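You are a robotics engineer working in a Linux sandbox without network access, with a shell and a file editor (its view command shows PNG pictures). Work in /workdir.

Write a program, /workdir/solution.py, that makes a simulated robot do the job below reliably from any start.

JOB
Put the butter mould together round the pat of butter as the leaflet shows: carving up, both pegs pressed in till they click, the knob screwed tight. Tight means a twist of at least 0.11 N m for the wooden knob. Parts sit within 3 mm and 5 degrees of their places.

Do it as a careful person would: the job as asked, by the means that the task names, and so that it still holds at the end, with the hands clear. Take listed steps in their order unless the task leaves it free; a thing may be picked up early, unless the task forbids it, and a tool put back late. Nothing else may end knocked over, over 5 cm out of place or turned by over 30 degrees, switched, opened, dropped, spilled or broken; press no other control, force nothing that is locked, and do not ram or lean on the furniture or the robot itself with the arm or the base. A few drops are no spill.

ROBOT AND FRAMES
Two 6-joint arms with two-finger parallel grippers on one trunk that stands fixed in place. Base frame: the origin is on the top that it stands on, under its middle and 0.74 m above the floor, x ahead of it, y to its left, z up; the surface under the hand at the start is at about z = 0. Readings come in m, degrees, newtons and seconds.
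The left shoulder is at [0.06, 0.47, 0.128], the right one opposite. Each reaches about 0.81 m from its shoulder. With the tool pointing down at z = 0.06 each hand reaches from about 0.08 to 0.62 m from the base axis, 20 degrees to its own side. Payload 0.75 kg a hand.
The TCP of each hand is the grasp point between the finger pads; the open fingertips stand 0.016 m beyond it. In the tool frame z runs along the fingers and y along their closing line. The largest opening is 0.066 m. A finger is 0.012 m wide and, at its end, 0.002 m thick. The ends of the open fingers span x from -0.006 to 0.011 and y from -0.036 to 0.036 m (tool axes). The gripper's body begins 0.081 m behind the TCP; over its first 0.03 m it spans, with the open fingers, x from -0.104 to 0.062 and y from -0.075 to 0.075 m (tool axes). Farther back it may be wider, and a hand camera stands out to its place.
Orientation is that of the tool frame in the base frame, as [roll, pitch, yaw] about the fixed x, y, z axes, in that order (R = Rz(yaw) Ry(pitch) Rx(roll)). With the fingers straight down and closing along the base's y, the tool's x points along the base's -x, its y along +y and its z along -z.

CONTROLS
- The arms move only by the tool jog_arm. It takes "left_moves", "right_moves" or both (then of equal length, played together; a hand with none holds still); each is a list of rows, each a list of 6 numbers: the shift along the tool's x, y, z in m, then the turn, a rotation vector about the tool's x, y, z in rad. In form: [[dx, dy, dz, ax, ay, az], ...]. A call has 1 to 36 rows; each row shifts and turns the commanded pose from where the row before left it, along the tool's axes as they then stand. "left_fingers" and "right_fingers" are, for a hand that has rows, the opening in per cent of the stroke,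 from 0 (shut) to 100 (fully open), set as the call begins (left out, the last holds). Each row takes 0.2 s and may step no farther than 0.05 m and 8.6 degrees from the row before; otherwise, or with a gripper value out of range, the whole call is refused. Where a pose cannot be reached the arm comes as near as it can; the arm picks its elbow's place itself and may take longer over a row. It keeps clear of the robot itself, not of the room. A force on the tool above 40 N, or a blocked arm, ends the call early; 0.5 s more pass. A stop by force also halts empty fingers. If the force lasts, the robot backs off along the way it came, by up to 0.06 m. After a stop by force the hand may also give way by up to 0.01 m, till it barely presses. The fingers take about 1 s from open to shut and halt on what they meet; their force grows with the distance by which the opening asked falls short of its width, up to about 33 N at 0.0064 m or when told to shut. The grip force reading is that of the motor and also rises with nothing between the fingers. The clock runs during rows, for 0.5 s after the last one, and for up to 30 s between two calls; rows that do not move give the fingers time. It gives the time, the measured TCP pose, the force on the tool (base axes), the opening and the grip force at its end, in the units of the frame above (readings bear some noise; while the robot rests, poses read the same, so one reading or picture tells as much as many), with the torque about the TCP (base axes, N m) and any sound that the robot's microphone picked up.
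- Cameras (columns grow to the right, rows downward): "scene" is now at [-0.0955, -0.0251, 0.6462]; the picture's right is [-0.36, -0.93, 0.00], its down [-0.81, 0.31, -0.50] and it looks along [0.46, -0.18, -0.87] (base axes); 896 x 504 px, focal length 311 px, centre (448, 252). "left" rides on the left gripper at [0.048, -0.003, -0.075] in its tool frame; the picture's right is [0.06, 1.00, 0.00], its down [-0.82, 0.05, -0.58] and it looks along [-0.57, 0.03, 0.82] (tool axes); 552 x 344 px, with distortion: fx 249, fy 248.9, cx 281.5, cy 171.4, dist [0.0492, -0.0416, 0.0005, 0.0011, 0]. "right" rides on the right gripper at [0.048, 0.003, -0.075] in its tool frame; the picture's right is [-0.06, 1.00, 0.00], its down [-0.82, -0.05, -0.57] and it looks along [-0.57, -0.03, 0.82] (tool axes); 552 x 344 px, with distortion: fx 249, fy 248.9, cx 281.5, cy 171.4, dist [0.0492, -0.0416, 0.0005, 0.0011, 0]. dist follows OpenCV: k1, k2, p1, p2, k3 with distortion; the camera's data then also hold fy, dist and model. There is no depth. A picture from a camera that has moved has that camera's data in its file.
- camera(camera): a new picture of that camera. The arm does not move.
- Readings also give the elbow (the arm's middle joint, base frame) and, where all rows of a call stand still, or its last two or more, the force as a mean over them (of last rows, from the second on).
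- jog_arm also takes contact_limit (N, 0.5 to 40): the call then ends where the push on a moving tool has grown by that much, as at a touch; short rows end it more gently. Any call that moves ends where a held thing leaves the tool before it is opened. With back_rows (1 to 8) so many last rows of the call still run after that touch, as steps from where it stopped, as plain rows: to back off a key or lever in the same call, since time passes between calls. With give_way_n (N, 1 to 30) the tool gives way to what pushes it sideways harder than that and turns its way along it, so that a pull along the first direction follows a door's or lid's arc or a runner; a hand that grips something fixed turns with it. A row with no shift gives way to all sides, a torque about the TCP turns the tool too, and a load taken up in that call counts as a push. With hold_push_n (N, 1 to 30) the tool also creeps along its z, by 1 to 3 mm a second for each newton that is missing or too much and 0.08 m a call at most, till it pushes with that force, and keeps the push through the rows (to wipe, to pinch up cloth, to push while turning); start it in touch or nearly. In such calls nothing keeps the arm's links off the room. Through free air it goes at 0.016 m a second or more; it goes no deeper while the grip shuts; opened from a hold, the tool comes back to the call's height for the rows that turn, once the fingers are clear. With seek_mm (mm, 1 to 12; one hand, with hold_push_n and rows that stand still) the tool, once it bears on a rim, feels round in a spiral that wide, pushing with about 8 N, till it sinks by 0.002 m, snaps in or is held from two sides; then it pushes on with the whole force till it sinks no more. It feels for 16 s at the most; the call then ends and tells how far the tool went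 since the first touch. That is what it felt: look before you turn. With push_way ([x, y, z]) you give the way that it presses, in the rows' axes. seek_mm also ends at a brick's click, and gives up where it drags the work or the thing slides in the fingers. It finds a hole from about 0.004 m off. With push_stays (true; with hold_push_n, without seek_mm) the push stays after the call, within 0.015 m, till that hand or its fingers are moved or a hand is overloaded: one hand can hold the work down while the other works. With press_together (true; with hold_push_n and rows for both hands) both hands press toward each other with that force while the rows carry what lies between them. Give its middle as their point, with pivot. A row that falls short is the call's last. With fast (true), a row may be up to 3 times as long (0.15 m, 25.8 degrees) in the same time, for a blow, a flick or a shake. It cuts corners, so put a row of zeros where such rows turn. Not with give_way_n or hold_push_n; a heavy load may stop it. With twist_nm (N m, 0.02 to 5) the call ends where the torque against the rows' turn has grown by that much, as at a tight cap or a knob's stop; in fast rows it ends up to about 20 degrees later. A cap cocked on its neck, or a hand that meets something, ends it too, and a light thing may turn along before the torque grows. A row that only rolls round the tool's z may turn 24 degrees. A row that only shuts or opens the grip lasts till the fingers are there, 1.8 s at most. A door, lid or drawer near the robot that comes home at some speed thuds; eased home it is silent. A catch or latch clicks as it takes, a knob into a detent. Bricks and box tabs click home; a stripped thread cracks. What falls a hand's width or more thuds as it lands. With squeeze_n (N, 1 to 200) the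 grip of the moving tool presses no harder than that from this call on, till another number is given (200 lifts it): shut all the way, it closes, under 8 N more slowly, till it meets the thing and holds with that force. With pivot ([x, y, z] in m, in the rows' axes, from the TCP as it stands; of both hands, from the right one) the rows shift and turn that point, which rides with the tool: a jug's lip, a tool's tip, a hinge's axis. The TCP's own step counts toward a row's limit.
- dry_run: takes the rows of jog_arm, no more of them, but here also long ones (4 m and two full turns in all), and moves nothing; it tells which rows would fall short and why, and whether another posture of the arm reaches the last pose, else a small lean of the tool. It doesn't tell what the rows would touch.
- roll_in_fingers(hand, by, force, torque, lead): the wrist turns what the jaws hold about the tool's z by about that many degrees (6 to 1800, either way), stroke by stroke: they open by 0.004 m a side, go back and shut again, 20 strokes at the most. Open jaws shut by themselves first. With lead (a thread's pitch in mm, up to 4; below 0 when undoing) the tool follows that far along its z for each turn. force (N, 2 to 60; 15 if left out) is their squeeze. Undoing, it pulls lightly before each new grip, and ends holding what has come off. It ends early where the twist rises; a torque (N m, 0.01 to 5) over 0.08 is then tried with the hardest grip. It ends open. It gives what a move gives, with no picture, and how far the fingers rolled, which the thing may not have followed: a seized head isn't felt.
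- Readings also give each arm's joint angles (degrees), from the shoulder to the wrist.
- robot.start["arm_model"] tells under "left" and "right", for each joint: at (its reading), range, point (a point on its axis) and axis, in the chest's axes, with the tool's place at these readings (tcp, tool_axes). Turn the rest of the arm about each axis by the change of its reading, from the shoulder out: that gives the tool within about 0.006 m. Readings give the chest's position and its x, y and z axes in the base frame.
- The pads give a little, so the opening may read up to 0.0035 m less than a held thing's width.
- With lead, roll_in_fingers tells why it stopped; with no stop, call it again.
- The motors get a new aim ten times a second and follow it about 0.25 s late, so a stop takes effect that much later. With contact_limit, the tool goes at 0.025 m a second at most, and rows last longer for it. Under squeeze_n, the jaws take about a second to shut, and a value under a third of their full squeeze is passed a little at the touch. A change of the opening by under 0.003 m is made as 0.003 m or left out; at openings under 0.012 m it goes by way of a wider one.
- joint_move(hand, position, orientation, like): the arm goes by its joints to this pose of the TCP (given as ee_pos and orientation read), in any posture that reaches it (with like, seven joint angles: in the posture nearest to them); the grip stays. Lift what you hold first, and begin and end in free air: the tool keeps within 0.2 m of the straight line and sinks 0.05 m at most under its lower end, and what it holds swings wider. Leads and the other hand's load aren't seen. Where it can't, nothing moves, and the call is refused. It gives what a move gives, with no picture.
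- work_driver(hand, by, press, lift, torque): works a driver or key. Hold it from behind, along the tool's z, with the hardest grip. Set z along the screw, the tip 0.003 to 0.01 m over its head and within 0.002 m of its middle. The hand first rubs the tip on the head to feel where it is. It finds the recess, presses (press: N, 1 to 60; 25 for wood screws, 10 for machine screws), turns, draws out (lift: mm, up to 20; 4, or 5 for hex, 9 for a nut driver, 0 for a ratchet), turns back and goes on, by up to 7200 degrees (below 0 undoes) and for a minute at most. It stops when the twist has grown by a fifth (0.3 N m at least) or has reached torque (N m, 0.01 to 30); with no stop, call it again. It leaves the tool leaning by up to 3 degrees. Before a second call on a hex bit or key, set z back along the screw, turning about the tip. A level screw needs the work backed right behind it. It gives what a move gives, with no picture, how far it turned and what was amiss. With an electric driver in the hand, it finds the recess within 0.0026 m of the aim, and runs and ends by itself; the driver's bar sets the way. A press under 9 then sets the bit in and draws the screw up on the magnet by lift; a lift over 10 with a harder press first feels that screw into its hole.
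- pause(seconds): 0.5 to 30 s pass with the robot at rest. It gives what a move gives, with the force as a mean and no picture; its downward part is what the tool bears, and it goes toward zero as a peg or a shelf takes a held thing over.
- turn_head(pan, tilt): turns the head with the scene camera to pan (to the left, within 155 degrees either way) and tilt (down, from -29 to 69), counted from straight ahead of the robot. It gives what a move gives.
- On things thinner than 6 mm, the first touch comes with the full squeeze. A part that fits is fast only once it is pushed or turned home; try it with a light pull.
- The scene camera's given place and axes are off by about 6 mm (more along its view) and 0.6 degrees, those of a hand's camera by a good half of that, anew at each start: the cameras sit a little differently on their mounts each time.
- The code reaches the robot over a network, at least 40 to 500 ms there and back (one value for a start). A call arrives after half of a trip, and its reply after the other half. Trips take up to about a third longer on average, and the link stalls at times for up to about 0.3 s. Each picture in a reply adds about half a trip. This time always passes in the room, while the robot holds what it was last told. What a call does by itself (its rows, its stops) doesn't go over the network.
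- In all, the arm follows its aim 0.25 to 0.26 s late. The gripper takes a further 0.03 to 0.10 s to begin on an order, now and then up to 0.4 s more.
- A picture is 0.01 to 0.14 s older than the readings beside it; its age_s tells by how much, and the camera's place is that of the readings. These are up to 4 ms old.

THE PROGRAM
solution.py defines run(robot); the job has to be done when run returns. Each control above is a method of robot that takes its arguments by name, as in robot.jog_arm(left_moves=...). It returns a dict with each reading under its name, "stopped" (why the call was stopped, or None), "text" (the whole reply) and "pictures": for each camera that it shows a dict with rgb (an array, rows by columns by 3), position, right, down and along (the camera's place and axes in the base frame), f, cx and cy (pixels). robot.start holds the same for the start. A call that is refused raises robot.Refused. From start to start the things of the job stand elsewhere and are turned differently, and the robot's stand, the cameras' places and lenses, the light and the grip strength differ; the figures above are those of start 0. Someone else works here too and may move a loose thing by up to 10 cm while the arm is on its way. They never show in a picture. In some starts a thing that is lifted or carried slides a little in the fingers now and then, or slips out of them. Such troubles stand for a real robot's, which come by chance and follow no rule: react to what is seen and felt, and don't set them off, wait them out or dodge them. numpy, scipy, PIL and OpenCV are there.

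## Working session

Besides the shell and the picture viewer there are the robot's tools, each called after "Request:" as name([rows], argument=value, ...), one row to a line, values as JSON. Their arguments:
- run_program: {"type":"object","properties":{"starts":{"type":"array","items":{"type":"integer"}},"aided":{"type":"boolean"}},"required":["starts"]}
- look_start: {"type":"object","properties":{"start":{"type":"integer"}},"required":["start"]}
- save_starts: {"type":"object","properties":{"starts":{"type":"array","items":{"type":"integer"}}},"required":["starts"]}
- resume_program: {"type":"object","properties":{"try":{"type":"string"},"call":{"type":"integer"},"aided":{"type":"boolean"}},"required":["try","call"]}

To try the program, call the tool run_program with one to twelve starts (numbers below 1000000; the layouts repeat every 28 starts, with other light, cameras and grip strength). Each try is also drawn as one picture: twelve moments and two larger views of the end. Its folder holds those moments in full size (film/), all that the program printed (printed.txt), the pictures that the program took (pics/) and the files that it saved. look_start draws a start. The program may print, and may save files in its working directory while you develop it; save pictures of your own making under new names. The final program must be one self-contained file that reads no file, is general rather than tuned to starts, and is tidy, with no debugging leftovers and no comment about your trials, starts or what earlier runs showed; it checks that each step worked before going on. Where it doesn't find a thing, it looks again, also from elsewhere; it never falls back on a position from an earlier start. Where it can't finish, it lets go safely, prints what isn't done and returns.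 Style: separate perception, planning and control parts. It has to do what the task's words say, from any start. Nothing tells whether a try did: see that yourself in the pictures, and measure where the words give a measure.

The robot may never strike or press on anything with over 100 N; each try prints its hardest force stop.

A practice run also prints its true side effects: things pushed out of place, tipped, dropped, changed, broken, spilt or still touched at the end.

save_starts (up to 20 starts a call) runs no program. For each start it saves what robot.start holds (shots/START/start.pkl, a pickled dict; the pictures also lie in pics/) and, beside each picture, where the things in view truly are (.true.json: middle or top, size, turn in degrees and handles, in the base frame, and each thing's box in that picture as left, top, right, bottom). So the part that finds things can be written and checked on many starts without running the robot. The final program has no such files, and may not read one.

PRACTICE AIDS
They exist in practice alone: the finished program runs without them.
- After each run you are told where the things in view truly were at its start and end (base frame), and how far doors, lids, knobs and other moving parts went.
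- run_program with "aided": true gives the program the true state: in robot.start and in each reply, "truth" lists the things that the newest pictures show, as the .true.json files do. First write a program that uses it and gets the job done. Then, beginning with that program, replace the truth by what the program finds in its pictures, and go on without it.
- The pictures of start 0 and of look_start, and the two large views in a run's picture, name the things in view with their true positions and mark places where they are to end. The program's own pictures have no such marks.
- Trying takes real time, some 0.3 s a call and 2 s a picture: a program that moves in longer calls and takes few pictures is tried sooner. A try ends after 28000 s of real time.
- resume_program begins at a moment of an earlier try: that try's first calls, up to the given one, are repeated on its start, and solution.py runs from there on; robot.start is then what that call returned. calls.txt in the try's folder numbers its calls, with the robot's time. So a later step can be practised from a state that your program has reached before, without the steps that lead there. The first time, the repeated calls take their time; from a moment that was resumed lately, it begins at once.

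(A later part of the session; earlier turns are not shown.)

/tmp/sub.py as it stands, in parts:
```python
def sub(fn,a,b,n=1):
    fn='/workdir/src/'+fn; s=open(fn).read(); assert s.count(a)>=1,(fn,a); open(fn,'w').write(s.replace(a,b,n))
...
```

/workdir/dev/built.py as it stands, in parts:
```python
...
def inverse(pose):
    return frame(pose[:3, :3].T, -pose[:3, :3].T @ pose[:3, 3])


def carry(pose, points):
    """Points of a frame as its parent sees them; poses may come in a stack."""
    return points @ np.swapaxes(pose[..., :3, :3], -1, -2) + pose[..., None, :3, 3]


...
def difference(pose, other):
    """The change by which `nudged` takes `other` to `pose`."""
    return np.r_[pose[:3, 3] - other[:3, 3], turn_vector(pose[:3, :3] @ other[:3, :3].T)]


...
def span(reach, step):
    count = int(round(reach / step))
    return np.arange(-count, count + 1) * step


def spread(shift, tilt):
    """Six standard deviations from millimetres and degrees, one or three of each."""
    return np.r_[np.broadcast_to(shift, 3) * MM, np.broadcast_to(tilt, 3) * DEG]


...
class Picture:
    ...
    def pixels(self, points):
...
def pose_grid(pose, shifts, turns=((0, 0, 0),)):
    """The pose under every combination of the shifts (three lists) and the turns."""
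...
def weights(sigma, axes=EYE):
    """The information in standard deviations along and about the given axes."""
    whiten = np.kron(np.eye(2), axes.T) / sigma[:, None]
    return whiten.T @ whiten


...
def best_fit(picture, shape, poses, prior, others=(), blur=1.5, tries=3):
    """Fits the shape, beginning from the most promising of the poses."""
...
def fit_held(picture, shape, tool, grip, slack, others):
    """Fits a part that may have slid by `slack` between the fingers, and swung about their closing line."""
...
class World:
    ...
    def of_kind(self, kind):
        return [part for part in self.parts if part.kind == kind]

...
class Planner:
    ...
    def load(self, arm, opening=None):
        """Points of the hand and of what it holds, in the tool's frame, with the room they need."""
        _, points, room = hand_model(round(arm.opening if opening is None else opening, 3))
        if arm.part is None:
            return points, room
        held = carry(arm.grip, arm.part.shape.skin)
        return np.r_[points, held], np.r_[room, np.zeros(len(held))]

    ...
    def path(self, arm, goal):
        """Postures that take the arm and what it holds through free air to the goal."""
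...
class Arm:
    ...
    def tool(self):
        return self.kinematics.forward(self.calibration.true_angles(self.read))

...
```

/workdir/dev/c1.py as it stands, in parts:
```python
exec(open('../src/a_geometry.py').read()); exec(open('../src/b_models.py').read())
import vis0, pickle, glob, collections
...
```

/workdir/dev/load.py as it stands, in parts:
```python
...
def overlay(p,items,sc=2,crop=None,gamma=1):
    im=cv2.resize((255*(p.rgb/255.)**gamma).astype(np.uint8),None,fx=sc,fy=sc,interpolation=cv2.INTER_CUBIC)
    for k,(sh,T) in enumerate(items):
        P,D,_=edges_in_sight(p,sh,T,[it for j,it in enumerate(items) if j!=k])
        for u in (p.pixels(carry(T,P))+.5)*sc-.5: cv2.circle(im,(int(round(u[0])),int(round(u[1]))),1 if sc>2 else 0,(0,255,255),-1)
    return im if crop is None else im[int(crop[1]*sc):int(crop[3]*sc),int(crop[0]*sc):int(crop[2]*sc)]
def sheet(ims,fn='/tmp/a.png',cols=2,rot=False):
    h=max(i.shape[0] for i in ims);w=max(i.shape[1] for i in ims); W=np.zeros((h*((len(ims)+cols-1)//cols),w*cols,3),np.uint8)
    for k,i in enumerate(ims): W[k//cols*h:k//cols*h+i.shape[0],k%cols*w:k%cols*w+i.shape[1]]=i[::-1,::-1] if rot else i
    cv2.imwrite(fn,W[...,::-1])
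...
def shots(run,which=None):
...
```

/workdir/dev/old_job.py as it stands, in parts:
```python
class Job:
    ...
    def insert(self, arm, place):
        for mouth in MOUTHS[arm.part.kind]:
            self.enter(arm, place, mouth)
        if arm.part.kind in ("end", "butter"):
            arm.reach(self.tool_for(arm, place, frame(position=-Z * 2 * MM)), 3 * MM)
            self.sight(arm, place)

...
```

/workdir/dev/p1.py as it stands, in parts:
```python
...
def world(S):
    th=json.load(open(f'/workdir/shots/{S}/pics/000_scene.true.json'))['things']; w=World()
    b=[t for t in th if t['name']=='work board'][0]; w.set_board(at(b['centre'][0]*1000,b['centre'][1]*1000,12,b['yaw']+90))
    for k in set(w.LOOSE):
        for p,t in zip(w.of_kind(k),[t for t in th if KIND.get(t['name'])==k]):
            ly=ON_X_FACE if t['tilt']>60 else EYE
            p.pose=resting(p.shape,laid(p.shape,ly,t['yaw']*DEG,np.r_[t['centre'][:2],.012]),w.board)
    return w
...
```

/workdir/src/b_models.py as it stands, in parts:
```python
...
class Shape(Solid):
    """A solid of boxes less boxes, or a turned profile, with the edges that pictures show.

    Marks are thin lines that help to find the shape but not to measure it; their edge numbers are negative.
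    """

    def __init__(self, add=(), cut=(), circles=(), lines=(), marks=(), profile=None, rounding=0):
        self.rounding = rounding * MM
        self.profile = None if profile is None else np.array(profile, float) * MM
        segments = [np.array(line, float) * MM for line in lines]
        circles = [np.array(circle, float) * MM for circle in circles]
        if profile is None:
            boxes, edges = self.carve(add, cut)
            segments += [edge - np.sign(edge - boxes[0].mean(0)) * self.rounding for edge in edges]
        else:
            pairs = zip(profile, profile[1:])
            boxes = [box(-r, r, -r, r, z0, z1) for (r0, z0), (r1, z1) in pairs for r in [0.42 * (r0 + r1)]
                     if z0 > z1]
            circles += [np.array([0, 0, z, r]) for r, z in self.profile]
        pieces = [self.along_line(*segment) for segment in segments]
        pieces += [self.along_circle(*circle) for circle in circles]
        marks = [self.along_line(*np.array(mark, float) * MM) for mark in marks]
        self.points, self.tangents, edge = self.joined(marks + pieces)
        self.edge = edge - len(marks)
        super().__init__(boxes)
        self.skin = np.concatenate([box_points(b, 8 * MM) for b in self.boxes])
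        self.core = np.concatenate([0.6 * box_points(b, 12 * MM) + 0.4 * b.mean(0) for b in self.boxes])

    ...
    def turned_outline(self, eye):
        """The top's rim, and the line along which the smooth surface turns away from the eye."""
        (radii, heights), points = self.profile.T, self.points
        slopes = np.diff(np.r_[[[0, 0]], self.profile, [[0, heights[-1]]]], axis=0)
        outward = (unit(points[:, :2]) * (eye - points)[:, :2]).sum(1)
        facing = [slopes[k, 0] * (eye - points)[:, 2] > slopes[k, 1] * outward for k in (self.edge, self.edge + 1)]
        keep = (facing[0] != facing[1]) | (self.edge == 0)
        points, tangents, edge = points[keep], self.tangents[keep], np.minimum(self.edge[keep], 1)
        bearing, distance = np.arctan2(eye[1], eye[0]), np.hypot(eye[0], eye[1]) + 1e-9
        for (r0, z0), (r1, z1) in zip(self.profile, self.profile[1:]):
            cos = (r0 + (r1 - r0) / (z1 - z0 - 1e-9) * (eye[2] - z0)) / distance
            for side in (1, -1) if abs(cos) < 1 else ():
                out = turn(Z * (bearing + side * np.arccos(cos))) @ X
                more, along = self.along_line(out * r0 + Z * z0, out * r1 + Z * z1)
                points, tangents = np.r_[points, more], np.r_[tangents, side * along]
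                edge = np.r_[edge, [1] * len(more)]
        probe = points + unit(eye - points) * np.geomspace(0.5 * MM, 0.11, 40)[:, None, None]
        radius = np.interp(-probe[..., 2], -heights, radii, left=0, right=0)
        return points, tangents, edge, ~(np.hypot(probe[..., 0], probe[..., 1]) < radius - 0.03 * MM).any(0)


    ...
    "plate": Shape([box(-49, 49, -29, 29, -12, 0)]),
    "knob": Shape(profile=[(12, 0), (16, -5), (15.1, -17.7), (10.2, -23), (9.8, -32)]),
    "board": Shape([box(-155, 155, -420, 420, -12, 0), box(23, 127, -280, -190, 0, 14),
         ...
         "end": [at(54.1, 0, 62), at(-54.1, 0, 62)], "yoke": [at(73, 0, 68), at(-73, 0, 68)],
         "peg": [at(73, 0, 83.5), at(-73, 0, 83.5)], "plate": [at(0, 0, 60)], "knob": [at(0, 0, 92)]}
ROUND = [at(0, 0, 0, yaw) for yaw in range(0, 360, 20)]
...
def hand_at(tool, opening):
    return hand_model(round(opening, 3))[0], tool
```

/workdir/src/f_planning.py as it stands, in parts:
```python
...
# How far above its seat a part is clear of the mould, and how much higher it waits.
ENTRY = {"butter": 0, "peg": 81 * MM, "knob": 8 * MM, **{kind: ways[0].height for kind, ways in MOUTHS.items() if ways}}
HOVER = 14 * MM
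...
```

```bash
cd /workdir; ls runs | tail -20; cat runs/045_start29/printed.txt | head -40; ls dev
```

```text
030_start28
031_start28
032_start28
033_start28
034_start28
035_start28
036_start28
037_start28
037_start29
038_start28
038_start29
038_start32
038_start33
039_start29
040_start29
041_start29
042_start29
043_start29
044_start29
045_start29

sq 10
-143 Mz 0.04 G 7.7   [-90.0, 60.0] | -136 Mz 0.11 G 7.6   [-90.0, 53.0] | -129 Mz 0.13 G 7.9   [-90.0, 47.0] | -122 Mz 0.15 G 8.3   [-90.0, 44.0] | -115 Mz 0.2 G 8.4   [-90.0, 39.0] | -108 Mz 0.17 G 9.1   [-90.0, 38.0] | -101 Mz 0.08 G 8.0   [-90.0, 38.0] | -94 Mz 0.22 G 8.5   [-90.0, 38.0] | -87 Mz 0.17 G 8.4   [-90.0, 37.0] | -80 Mz 0.14 G 8.3   [-90.0, 37.0] | 
sq 13
-73 Mz 0.17 G 11.7   [-90.0, 37.0] | -66 Mz 0.23 G 11.1   [-90.0, 33.0] | -59 Mz 0.26 G 11.8   [-90.0, 31.0] | -52 Mz 0.18 G 12.6   [-90.0, 31.0] | -45 Mz 0.17 G 11.7   [-90.0, 31.0] | -38 Mz 0.26 G 11.5   [-90.0, 31.0] | -31 Mz 0.2 G 12.0   [-90.0, 31.0] | -24 Mz 0.18 G 11.7   [-90.0, 31.0] | -17 Mz 0.26 G 11.5   [-90.0, 31.0] | -10 Mz 0.22 G 11.8   [-90.0, 31.0] | 
sq 17
-3 Mz 0.24 G 15.9   [-90.0, 31.0] | 4 Mz 0.28 G 15.6   [-90.0, 31.0] | 11 Mz 0.29 G 16.7   [-90.0, 31.0] | 18 Mz 0.24 G 14.8   [-90.0, 31.0] | 25 Mz 0.33 G 15.4   [-90.0, 31.0] | 32 Mz 0.29 G 15.9   [-90.0, 30.0] | 39 Mz 0.26 G 15.8   [-90.0, 30.0] | 46 Mz 0.24 G 15.1   [-90.0, 31.0] | 53 Mz 0.38 G 15.2   [-90.0, 30.0] | 60 Mz 0.27 G 15.7   [-90.0, 30.0] | 
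sq 200
67 Mz 0.32 G 33.3   [-90.0, 30.0] | 74 Mz 0.63 G 32.9   [-90.0, 30.0] | 81 Mz 0.49 G 32.9   [-90.0, 30.0] | 88 Mz 0.27 G 32.8   [-90.0, 30.0] | 95 Mz 0.49 G 33.1   [-90.0, 30.0] | 102 Mz 0.54 G 32.7   [-91.0, 30.0] | 109 Mz 0.33 G 33.1   [-91.0, 30.0] | 116 Mz 0.48 G 32.8   [-91.0, 30.0] | 123 Mz 0.25 G 32.8   [-91.0, 31.0] | 130 Mz 0.26 G 33.2   [-91.0, 32.0] | end Mz 0.26 G 33.4   [-91.0, 32.0] | [last call 654 real 75]
T0.pkl
__pycache__
b1.py
basefit.pkl
basefit2.pkl
bot.py
build.py
built.py
c1.py
c2.py
ck.py
exp.py
f1.py
final.py
fing.pkl
h1.py
h2.py
h3.py
harness.py
head.py
hyst.pkl
ims_base.pkl
ims_block.pkl
ims_end.pkl
ims_pegs.pkl
ims_plate.pkl
ims_side.pkl
ims_yoke.pkl
j1.py
j2.py
j3.py
k1.py
k2.py
k3.py
k4.py
k5.py
kin.py
load.py
mask_left.npy
mask_right.npy
mont.py
old_job.py
p1.py
p2.py
p3.py
peck.py
raw.py
s1.py
s2.py
show.py
sub.py
t1.py
t2.py
t3.py
t4.py
t5.py
t6.py
t7.py
top.py
v1.py
v2.py
v3.py
v4.py
vis0.py
```

View /workdir/start0/pics/000_scene.png

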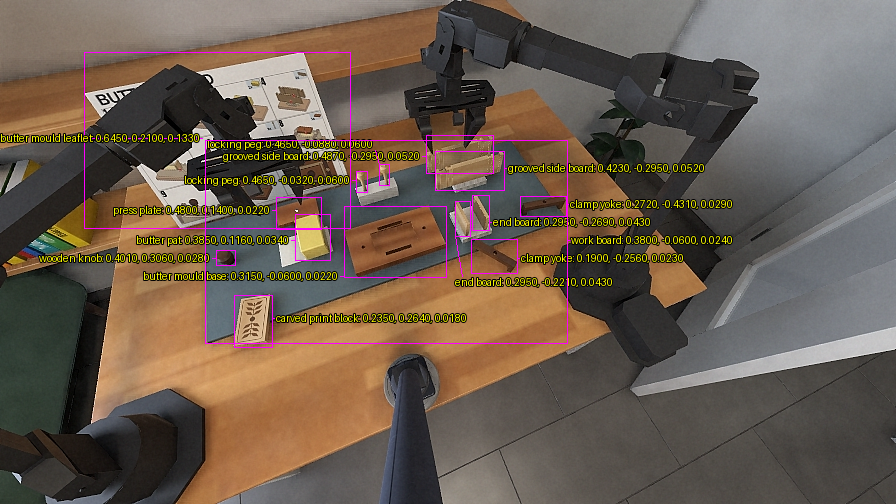

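```bash
cd /workdir && cat dev/show.py dev/ck.py dev/sub.py dev/load.py; tail -22 runs/039_start29/dbg.txt; cat runs/040_start29/dbg.txt | head -40; grep "\[ck" runs/038_start29/dbg.txt; ls runs/040_start29 runs/040_start29/pics; cat runs/040_start29/calls.txt | tail -30 | cut -c1-150
```

```text
# usage: show.py RUN call... : overlays of the world model as before that picture
import sys; sys.path.insert(0,'/workdir/dev')
exec(open('/workdir/dev/load.py').read()); import harness,built
ims=[]; sc=float(os.environ.get('SC',1.4))
for n,(p,a,job) in shots(sys.argv[1],list(map(int,sys.argv[2:]))).items():
    items=job.world.things()+[(b.part.shape,b.tool@b.grip) for b in job.arms if b.part]
    im=overlay(p,[(s,T) for s,T in items if hasattr(s,'outline')],sc,gamma=.8)
    if a: im[cv2.resize(cv2.morphologyEx(p.clear,cv2.MORPH_GRADIENT,np.ones((2,2))),im.shape[1::-1],interpolation=0)>0]=(255,0,255)
    cv2.putText(im,str(n),(5,20),0,.7,(255,0,0),2); ims.append(im)
sheet(ims,cols=min(2,len(ims)))
import sys; sys.path.insert(0,'/workdir/dev')
import os; os.system('python /workdir/dev/build.py')
from built import *
import built,harness,pickle,glob,time
S=spread(1,1)
def ck(run,name='last'):
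    run=sorted(glob.glob(f'/workdir/runs/{run}*'))[0]; return harness.restore(pickle.load(open(f'{run}/ck_{name}.pkl','rb'))[1])
def sub(fn,a,b,n=1):
    fn='/workdir/src/'+fn; s=open(fn).read(); assert s.count(a)>=1,(fn,a); open(fn,'w').write(s.replace(a,b,n))
def between(fn,a,b,new):
    fn='/workdir/src/'+fn; s=open(fn).read(); i=s.index(a); j=s.index(b,i) if b else len(s); open(fn,'w').write(s[:i]+new+s[j:])
import glob as _g, pickle, sys, time, os
for _f in sorted(_g.glob('/workdir/src/[a-z]_*.py')): exec(compile(open(_f).read(),_f,'exec'))
def dbg(*a): print("   ",*[round(float(x),2) if isinstance(x,(float,np.floating)) else x for x in a])
np.set_printoptions(precision=2,suppress=True,linewidth=190)
KIND={'butter mould base':'base','carved print block':'block','butter pat':'butter','grooved side board':'side','end board':'end','clamp yoke':'yoke','press plate':'plate','locking peg':'peg','wooden knob':'knob','work board':'board'}
def overlay(p,items,sc=2,crop=None,gamma=1):
    im=cv2.resize((255*(p.rgb/255.)**gamma).astype(np.uint8),None,fx=sc,fy=sc,interpolation=cv2.INTER_CUBIC)
    for k,(sh,T) in enumerate(items):
        P,D,_=edges_in_sight(p,sh,T,[it for j,it in enumerate(items) if j!=k])
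        for u in (p.pixels(carry(T,P))+.5)*sc-.5: cv2.circle(im,(int(round(u[0])),int(round(u[1]))),1 if sc>2 else 0,(0,255,255),-1)
    return im if crop is None else im[int(crop[1]*sc):int(crop[3]*sc),int(crop[0]*sc):int(crop[2]*sc)]
def sheet(ims,fn='/tmp/a.png',cols=2,rot=False):
    h=max(i.shape[0] for i in ims);w=max(i.shape[1] for i in ims); W=np.zeros((h*((len(ims)+cols-1)//cols),w*cols,3),np.uint8)
    for k,i in enumerate(ims): W[k//cols*h:k//cols*h+i.shape[0],k%cols*w:k%cols*w+i.shape[1]]=i[::-1,::-1] if rot else i
    cv2.imwrite(fn,W[...,::-1])
def scatter(x,y,c=None,size=(300,240),title=''):
    im=np.full((size[1],size[0],3),255,np.uint8); x=np.asarray(x,float); y=np.asarray(y,float)
    fx=lambda v:int(30+(v-x.min())/(np.ptp(x)+1e-9)*(size[0]-40)); fy=lambda v:int(size[1]-20-(v-y.min())/(np.ptp(y)+1e-9)*(size[1]-35))
    cv2.line(im,(fx(0),0),(fx(0),size[1]),(200,200,200)); cv2.line(im,(0,fy(0)),(size[0],fy(0)),(200,200,200))
    pal=[(0,0,0),(255,0,0),(0,0,255),(0,160,0),(255,160,0),(200,0,200)]
    for k in range(len(x)): cv2.circle(im,(fx(x[k]),fy(y[k])),2,pal[int(c[k])%6] if c is not None else pal[0],-1)
    for t,p in ((f'{y.max():.2f} {title}',(0,12)),(f'{y.min():.2f}',(0,size[1]-18)),(f'{x.min():.2f}',(25,size[1]-4)),(f'{x.max():.2f}',(size[0]-45,size[1]-4))): cv2.putText(im,t,p,0,0.4,(0,0,0))
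    return im
def jac(k,q):
    T=k.forward(q); return np.array([difference(k.forward(q+1e-6*e),T)/1e-6 for e in np.eye(6)]).T
def shots(run,which=None):
    import harness
    st,L=harness.read_log(sorted(_g.glob(f'/workdir/runs/{run}*'))[0]); out={}
    for n,name,kw,r,snap in L:
        if name!='camera' or (which and n not in which): continue
        harness.unpacked(r)
        job=harness.restore(snap); cam=kw['camera']; p=Picture(r['pictures'][cam]); a=None
        if cam!='scene':
            a=job.arms[cam=='right']; a.read=p.pose@inverse(a.calibration.read_mount); p.pose=a.tool@a.calibration.mount; p.mask_fingers(a.tool,a.opening)
        out[n]=(p,a,job)
    return out
S=spread(1,1)
502 base [ 0.37  0.77 -0.17  0.31  0.1   0.  ]
502 SEATED plate [-0.92  0.39  2.61 -0.29 -0.29 -0.04]
502 [ck plate call 502 t=1227 real 56 robot 44 cpu 12]
507 confirm base 0.9 [ 0.51 -0.14 -0.05 -0.71  0.32  0.15]
507 confirm knob 0.77 [ 1.21  1.91 -0.01  0.01 -0.11 -0.  ]
507 ROUTE knob 0.2 left -1.00 False
509 spot knob 0.78 70 [ 5.39  3.02 -1.95 -0.04 -0.12  0.03]
511 spot knob 0.72 81 [-0.53 -0.13  0.63  0.63  0.    0.24]
512 settle [-0.93 -0.76 -1.7  -0.06  0.13  0.33]
513 spot knob 0.67 74 [ 0.32  0.03 -0.27  0.01  0.14  0.02]
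514 settle [-0.22 -0.86 -1.76 -0.18  0.15  0.14]
515 settle [-0.08  0.01 -0.91 -0.06 -0.14  0.03]
516 shut 30.4 miss [ 0.09  0.    0.91  0.06  0.14 -0.03]
518 held 0.76 60 [ 1.27  0.07 -0.79  0.21  0.2  -0.01]
518 [ck knob call 518 t=1268 real 74 robot 59 cpu 15]
519 watch 35 1.6
522 fits 0.83/195 0.41/60 0.59/591 0.76/74
522 fuse [1.   1.   0.99] [-0.08  0.43  1.08  0.06  0.52  0.36]
522 base [-0.03  0.47  0.63 -0.16 -0.15  0.06]
522 grip [ 2.76  0.34  0.69 -0.61  2.04  0.02]
522 stands [-2.99 -0.02 24.48  0.49  1.91 -0.22]
522 [ck last call 522 t=1284 real 87 robot 68 cpu 19]
523 settle [-0.11 -0.59  0.97 -0.04 -0.03  0.02]
524 settle [ 0.58 -1.1  -0.6  -0.19 -0.2  -0.  ]
525 settle [-0.59  0.43 -0.56  0.2   0.18  0.02]
527 [ck above call 527 t=1290 real 7 robot 7 cpu 1]
535 [ck on call 535 t=1306 real 28 robot 28 cpu 1]
536 EVENT roll_in_fingers the force on the tool changed by as much as was asked; the commanded pose is now the measured one None
538 EVENT roll_in_fingers the jaws are shut, and hold nothing None
540 EVENT roll_in_fingers the jaws are shut, and hold nothing None
541 [ck last call 541 t=1366 real 63 robot 63 cpu 1]
runs/040_start29:
calls.txt
ck_above.pkl
ck_last.pkl
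ck_on.pkl
dbg.txt
film
film.png
log.pkl
pics
printed.txt
solution.py

runs/040_start29/pics:
581_right.json
581_right.png
585_left.json
585_left.png
586_right.json
586_right.png
593_left.json
593_left.png
594_right.json
594_right.png
597_right.json
597_right.png
599_right.json
599_right.png
601_right.json
601_right.png
512 1260.0 s jog_arm
513 1260.3 s camera
514 1262.7 s jog_arm
515 1264.2 s jog_arm
516 1265.6 s jog_arm
517 1267.9 s jog_arm
518 1268.3 s camera
519 1273.7 s jog_arm
520 1284.0 s jog_arm
521 1284.3 s camera
522 1284.9 s camera
523 1287.0 s jog_arm
524 1288.5 s jog_arm
525 1290.0 s jog_arm
526 1290.3 s camera
527 1290.9 s camera
528 1293.0 s jog_arm
529 1294.7 s jog_arm
530 1296.8 s jog_arm
531 1299.2 s jog_arm
532 1302.2 s jog_arm
533 1305.6 s jog_arm
534 1306.0 s camera
535 1306.5 s camera
536 1356.6 s roll_in_fingers
537 1357.0 s camera
538 1362.7 s roll_in_fingers
539 1363.0 s camera
540 1365.6 s roll_in_fingers
541 1366.1 s cameragrep: runs/038_start29/dbg.txt: No such file or directory
```

```bash
cd /workdir && cat > dev/k6.py <<'E'
import sys; sys.path.insert(0,'/workdir/dev')
exec(open('/workdir/dev/load.py').read()); import harness,built
ims=[]
for n,(p,a,job) in shots('039',[509,511,513,518,521,522]).items():
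    k=job.world.of_kind('knob')[0]; h=job.arms[0]
    T=h.tool@inverse(h.taken.tool) if h.part else k.pose
    u=p.pixels(carry(T,np.array([[0,0,-.016]])))[0]
    c=np.clip([u[0]-70,u[1]-70],0,[552-140,344-140]); crop=(*c,*(c+140))
    im=overlay(p,[(SHAPES['knob'],T)],3.5,crop,gamma=.55); cv2.putText(im,str(n),(5,20),0,.7,(255,0,0),2); ims.append(im)
sheet(ims,cols=3)
E
python dev/k6.py
```

```text
(no output)
```

View /tmp/a.png

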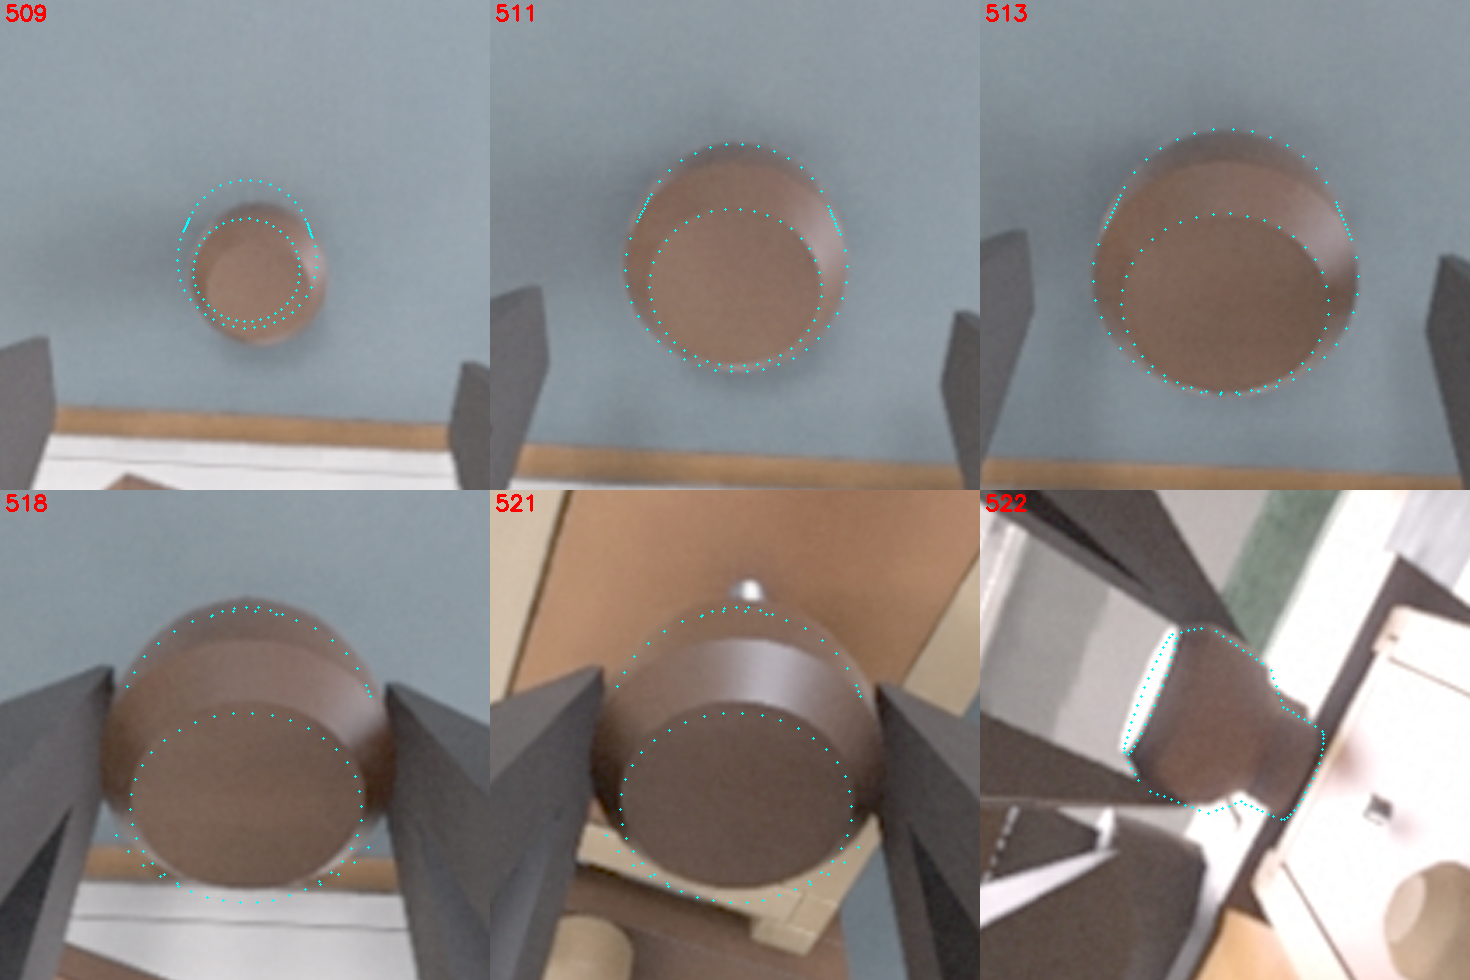

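```bash
cd /workdir && cat > /tmp/e.py <<'E'
exec(open('/workdir/dev/sub.py').read())
sub('b_models.py','''    Marks are thin lines that help to find the shape but not to measure it; their edge numbers are negative.
''','''    Marks are thin lines that help to find the shape but not to measure it; their edge numbers are negative.
    Of a profile's corners, the first `rims` show as edges.
''')
sub('b_models.py','profile=None, rounding=0):\n        self.rounding = rounding * MM','profile=None, rims=1, rounding=0):\n        self.rims, self.rounding = rims, rounding * MM')
sub('b_models.py','''        """The top's rim, and the line along which the smooth surface turns away from the eye."""''','''        """The rims, and the line along which the smooth surface turns away from the eye."""''')
sub('b_models.py','(self.edge == 0)\n        points, tangents, edge = points[keep], self.tangents[keep], np.minimum(self.edge[keep], 1)','(self.edge < self.rims)\n        points, tangents, edge = points[keep], self.tangents[keep], np.minimum(self.edge[keep], self.rims)')
sub('b_models.py','np.r_[edge, [1] * len(more)]','np.r_[edge, [self.rims] * len(more)]')
sub('b_models.py','(9.8, -32)]),','(9.8, -32)], rims=2),')
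sub('b_models.py','"knob": [at(0, 0, 92)]','"knob": [at(0, 0, 94)]')
sub('f_planning.py','"knob": 8 * MM','"knob": 6 * MM')
E
python /tmp/e.py; cat > dev/k7.py <<'E'
import sys; sys.path.insert(0,'/workdir/dev')
exec(open('/workdir/dev/load.py').read()); import harness,built
sh=shots('039',[509,511,513,518,521,522])
for prof in ([(12, 0), (16, -5), (15.1, -17.7), (10.2, -23), (9.8, -32)],[(12, 0), (16, -4), (15.1, -17.7), (10.2, -23), (9.8, -32)],[(12, 0), (16, -4.5), (15.1, -17.7), (10.2, -23), (9.8, -32)],[(12, 0), (16, -5.5), (15.1, -17.7), (10.2, -23), (9.8, -32)],[(12, 0), (16, -6), (15.1, -17.7), (10.2, -23), (9.8, -32)]):
  for rims in (1,2):
    K=Shape(profile=prof,rims=rims); out=[]
    for n,(p,a,job) in sh.items():
        k=job.world.of_kind('knob')[0]; h=job.arms[0]
        if h.part: 
            g=inverse(h.taken.tool); T=h.tool@g; f=fit_held(p,K,h.tool,g,5*MM,[] if a is h else [hand_at(h.tool,h.opening)])
        else:
            T=k.pose; f=best_fit(p,K,pose_grid(T,[span(8*MM,2*MM)]*2+[[0]]),weights(spread([8,8,3],[1.5,1.5,6])))
        out.append(f'{f.quality:.2f} {np.round(difference(f.pose,T)/S,1)[:5] if h.part else ""}')
    print(prof[1],rims,*out)
E
python dev/k7.py
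```

```text
(16, -5) 1 0.78  0.72  0.67  0.78 [-1.2  0.1 -0.3 -0.3  0.1] 0.68 [-0.2  0.9 -0.9  0.1 -0. ] 0.78 [0.4 4.4 0.3 1.6 0.5]
(16, -5) 2 0.76  0.71  0.67  0.73 [-1.2  0.1 -0.3 -0.3  0. ] 0.67 [-0.3  1.  -0.8 -0.   0. ] 0.68 [0.4 4.1 0.3 1.5 0.5]
(16, -4) 1 0.79  0.67  0.61  0.69 [-0.9  0.1 -1.  -0.3  0.7] 0.53 [-0.2  0.8 -1.2  0.5  0. ] 0.78 [0.3 4.7 0.2 1.6 0.6]
(16, -4) 2 0.72  0.65  0.54  0.63 [-1.4  0.1 -0.3  0.1 -0. ] 0.48 [-0.3  1.2 -0.5  0.  -0.4] 0.63 [0.3 4.5 0.2 1.6 0.5]
(16, -4.5) 1 0.78  0.69  0.66  0.75 [-1.1  0.1 -0.6 -0.4  0.5] 0.62 [-0.2  0.8 -1.2  0.3 -0. ] 0.78 [0.4 4.5 0.2 1.6 0.6]
(16, -4.5) 2 0.75  0.69  0.64  0.70 [-1.2  0.1 -0.5 -0.1  0.1] 0.57 [-0.3  1.1 -0.6 -0.  -0.2] 0.66 [0.3 4.4 0.3 1.9 0.6]
(16, -5.5) 1 0.77  0.72  0.65  0.69 [-0.8  0.1 -1.  -0.2  0.1] 0.67 [-0.4  1.4 -0.1 -0.3 -0.1] 0.77 [0.4 4.3 0.3 1.6 0.5]
(16, -5.5) 2 0.75  0.71  0.63  0.67 [-0.7  0.1 -1.3 -0.3  0.3] 0.64 [-0.4  1.3 -0.2 -0.2 -0.1] 0.66 [0.3 4.2 0.3 1.3 0.3]
(16, -6) 1 0.75  0.71  0.58  0.71 [-0.9  0.1 -1.  -0.3  0.1] 0.60 [-0.5  1.7  0.5 -0.4 -0.2] 0.77 [0.4 4.2 0.3 1.6 0.5]
(16, -6) 2 0.75  0.71  0.58  0.66 [-0.9  0.1 -1.  -0.2  0.1] 0.57 [-0.5  1.5  0.3 -0.3 -0.2] 0.64 [0.3 4.1 0.3 1.6 0.4]
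```

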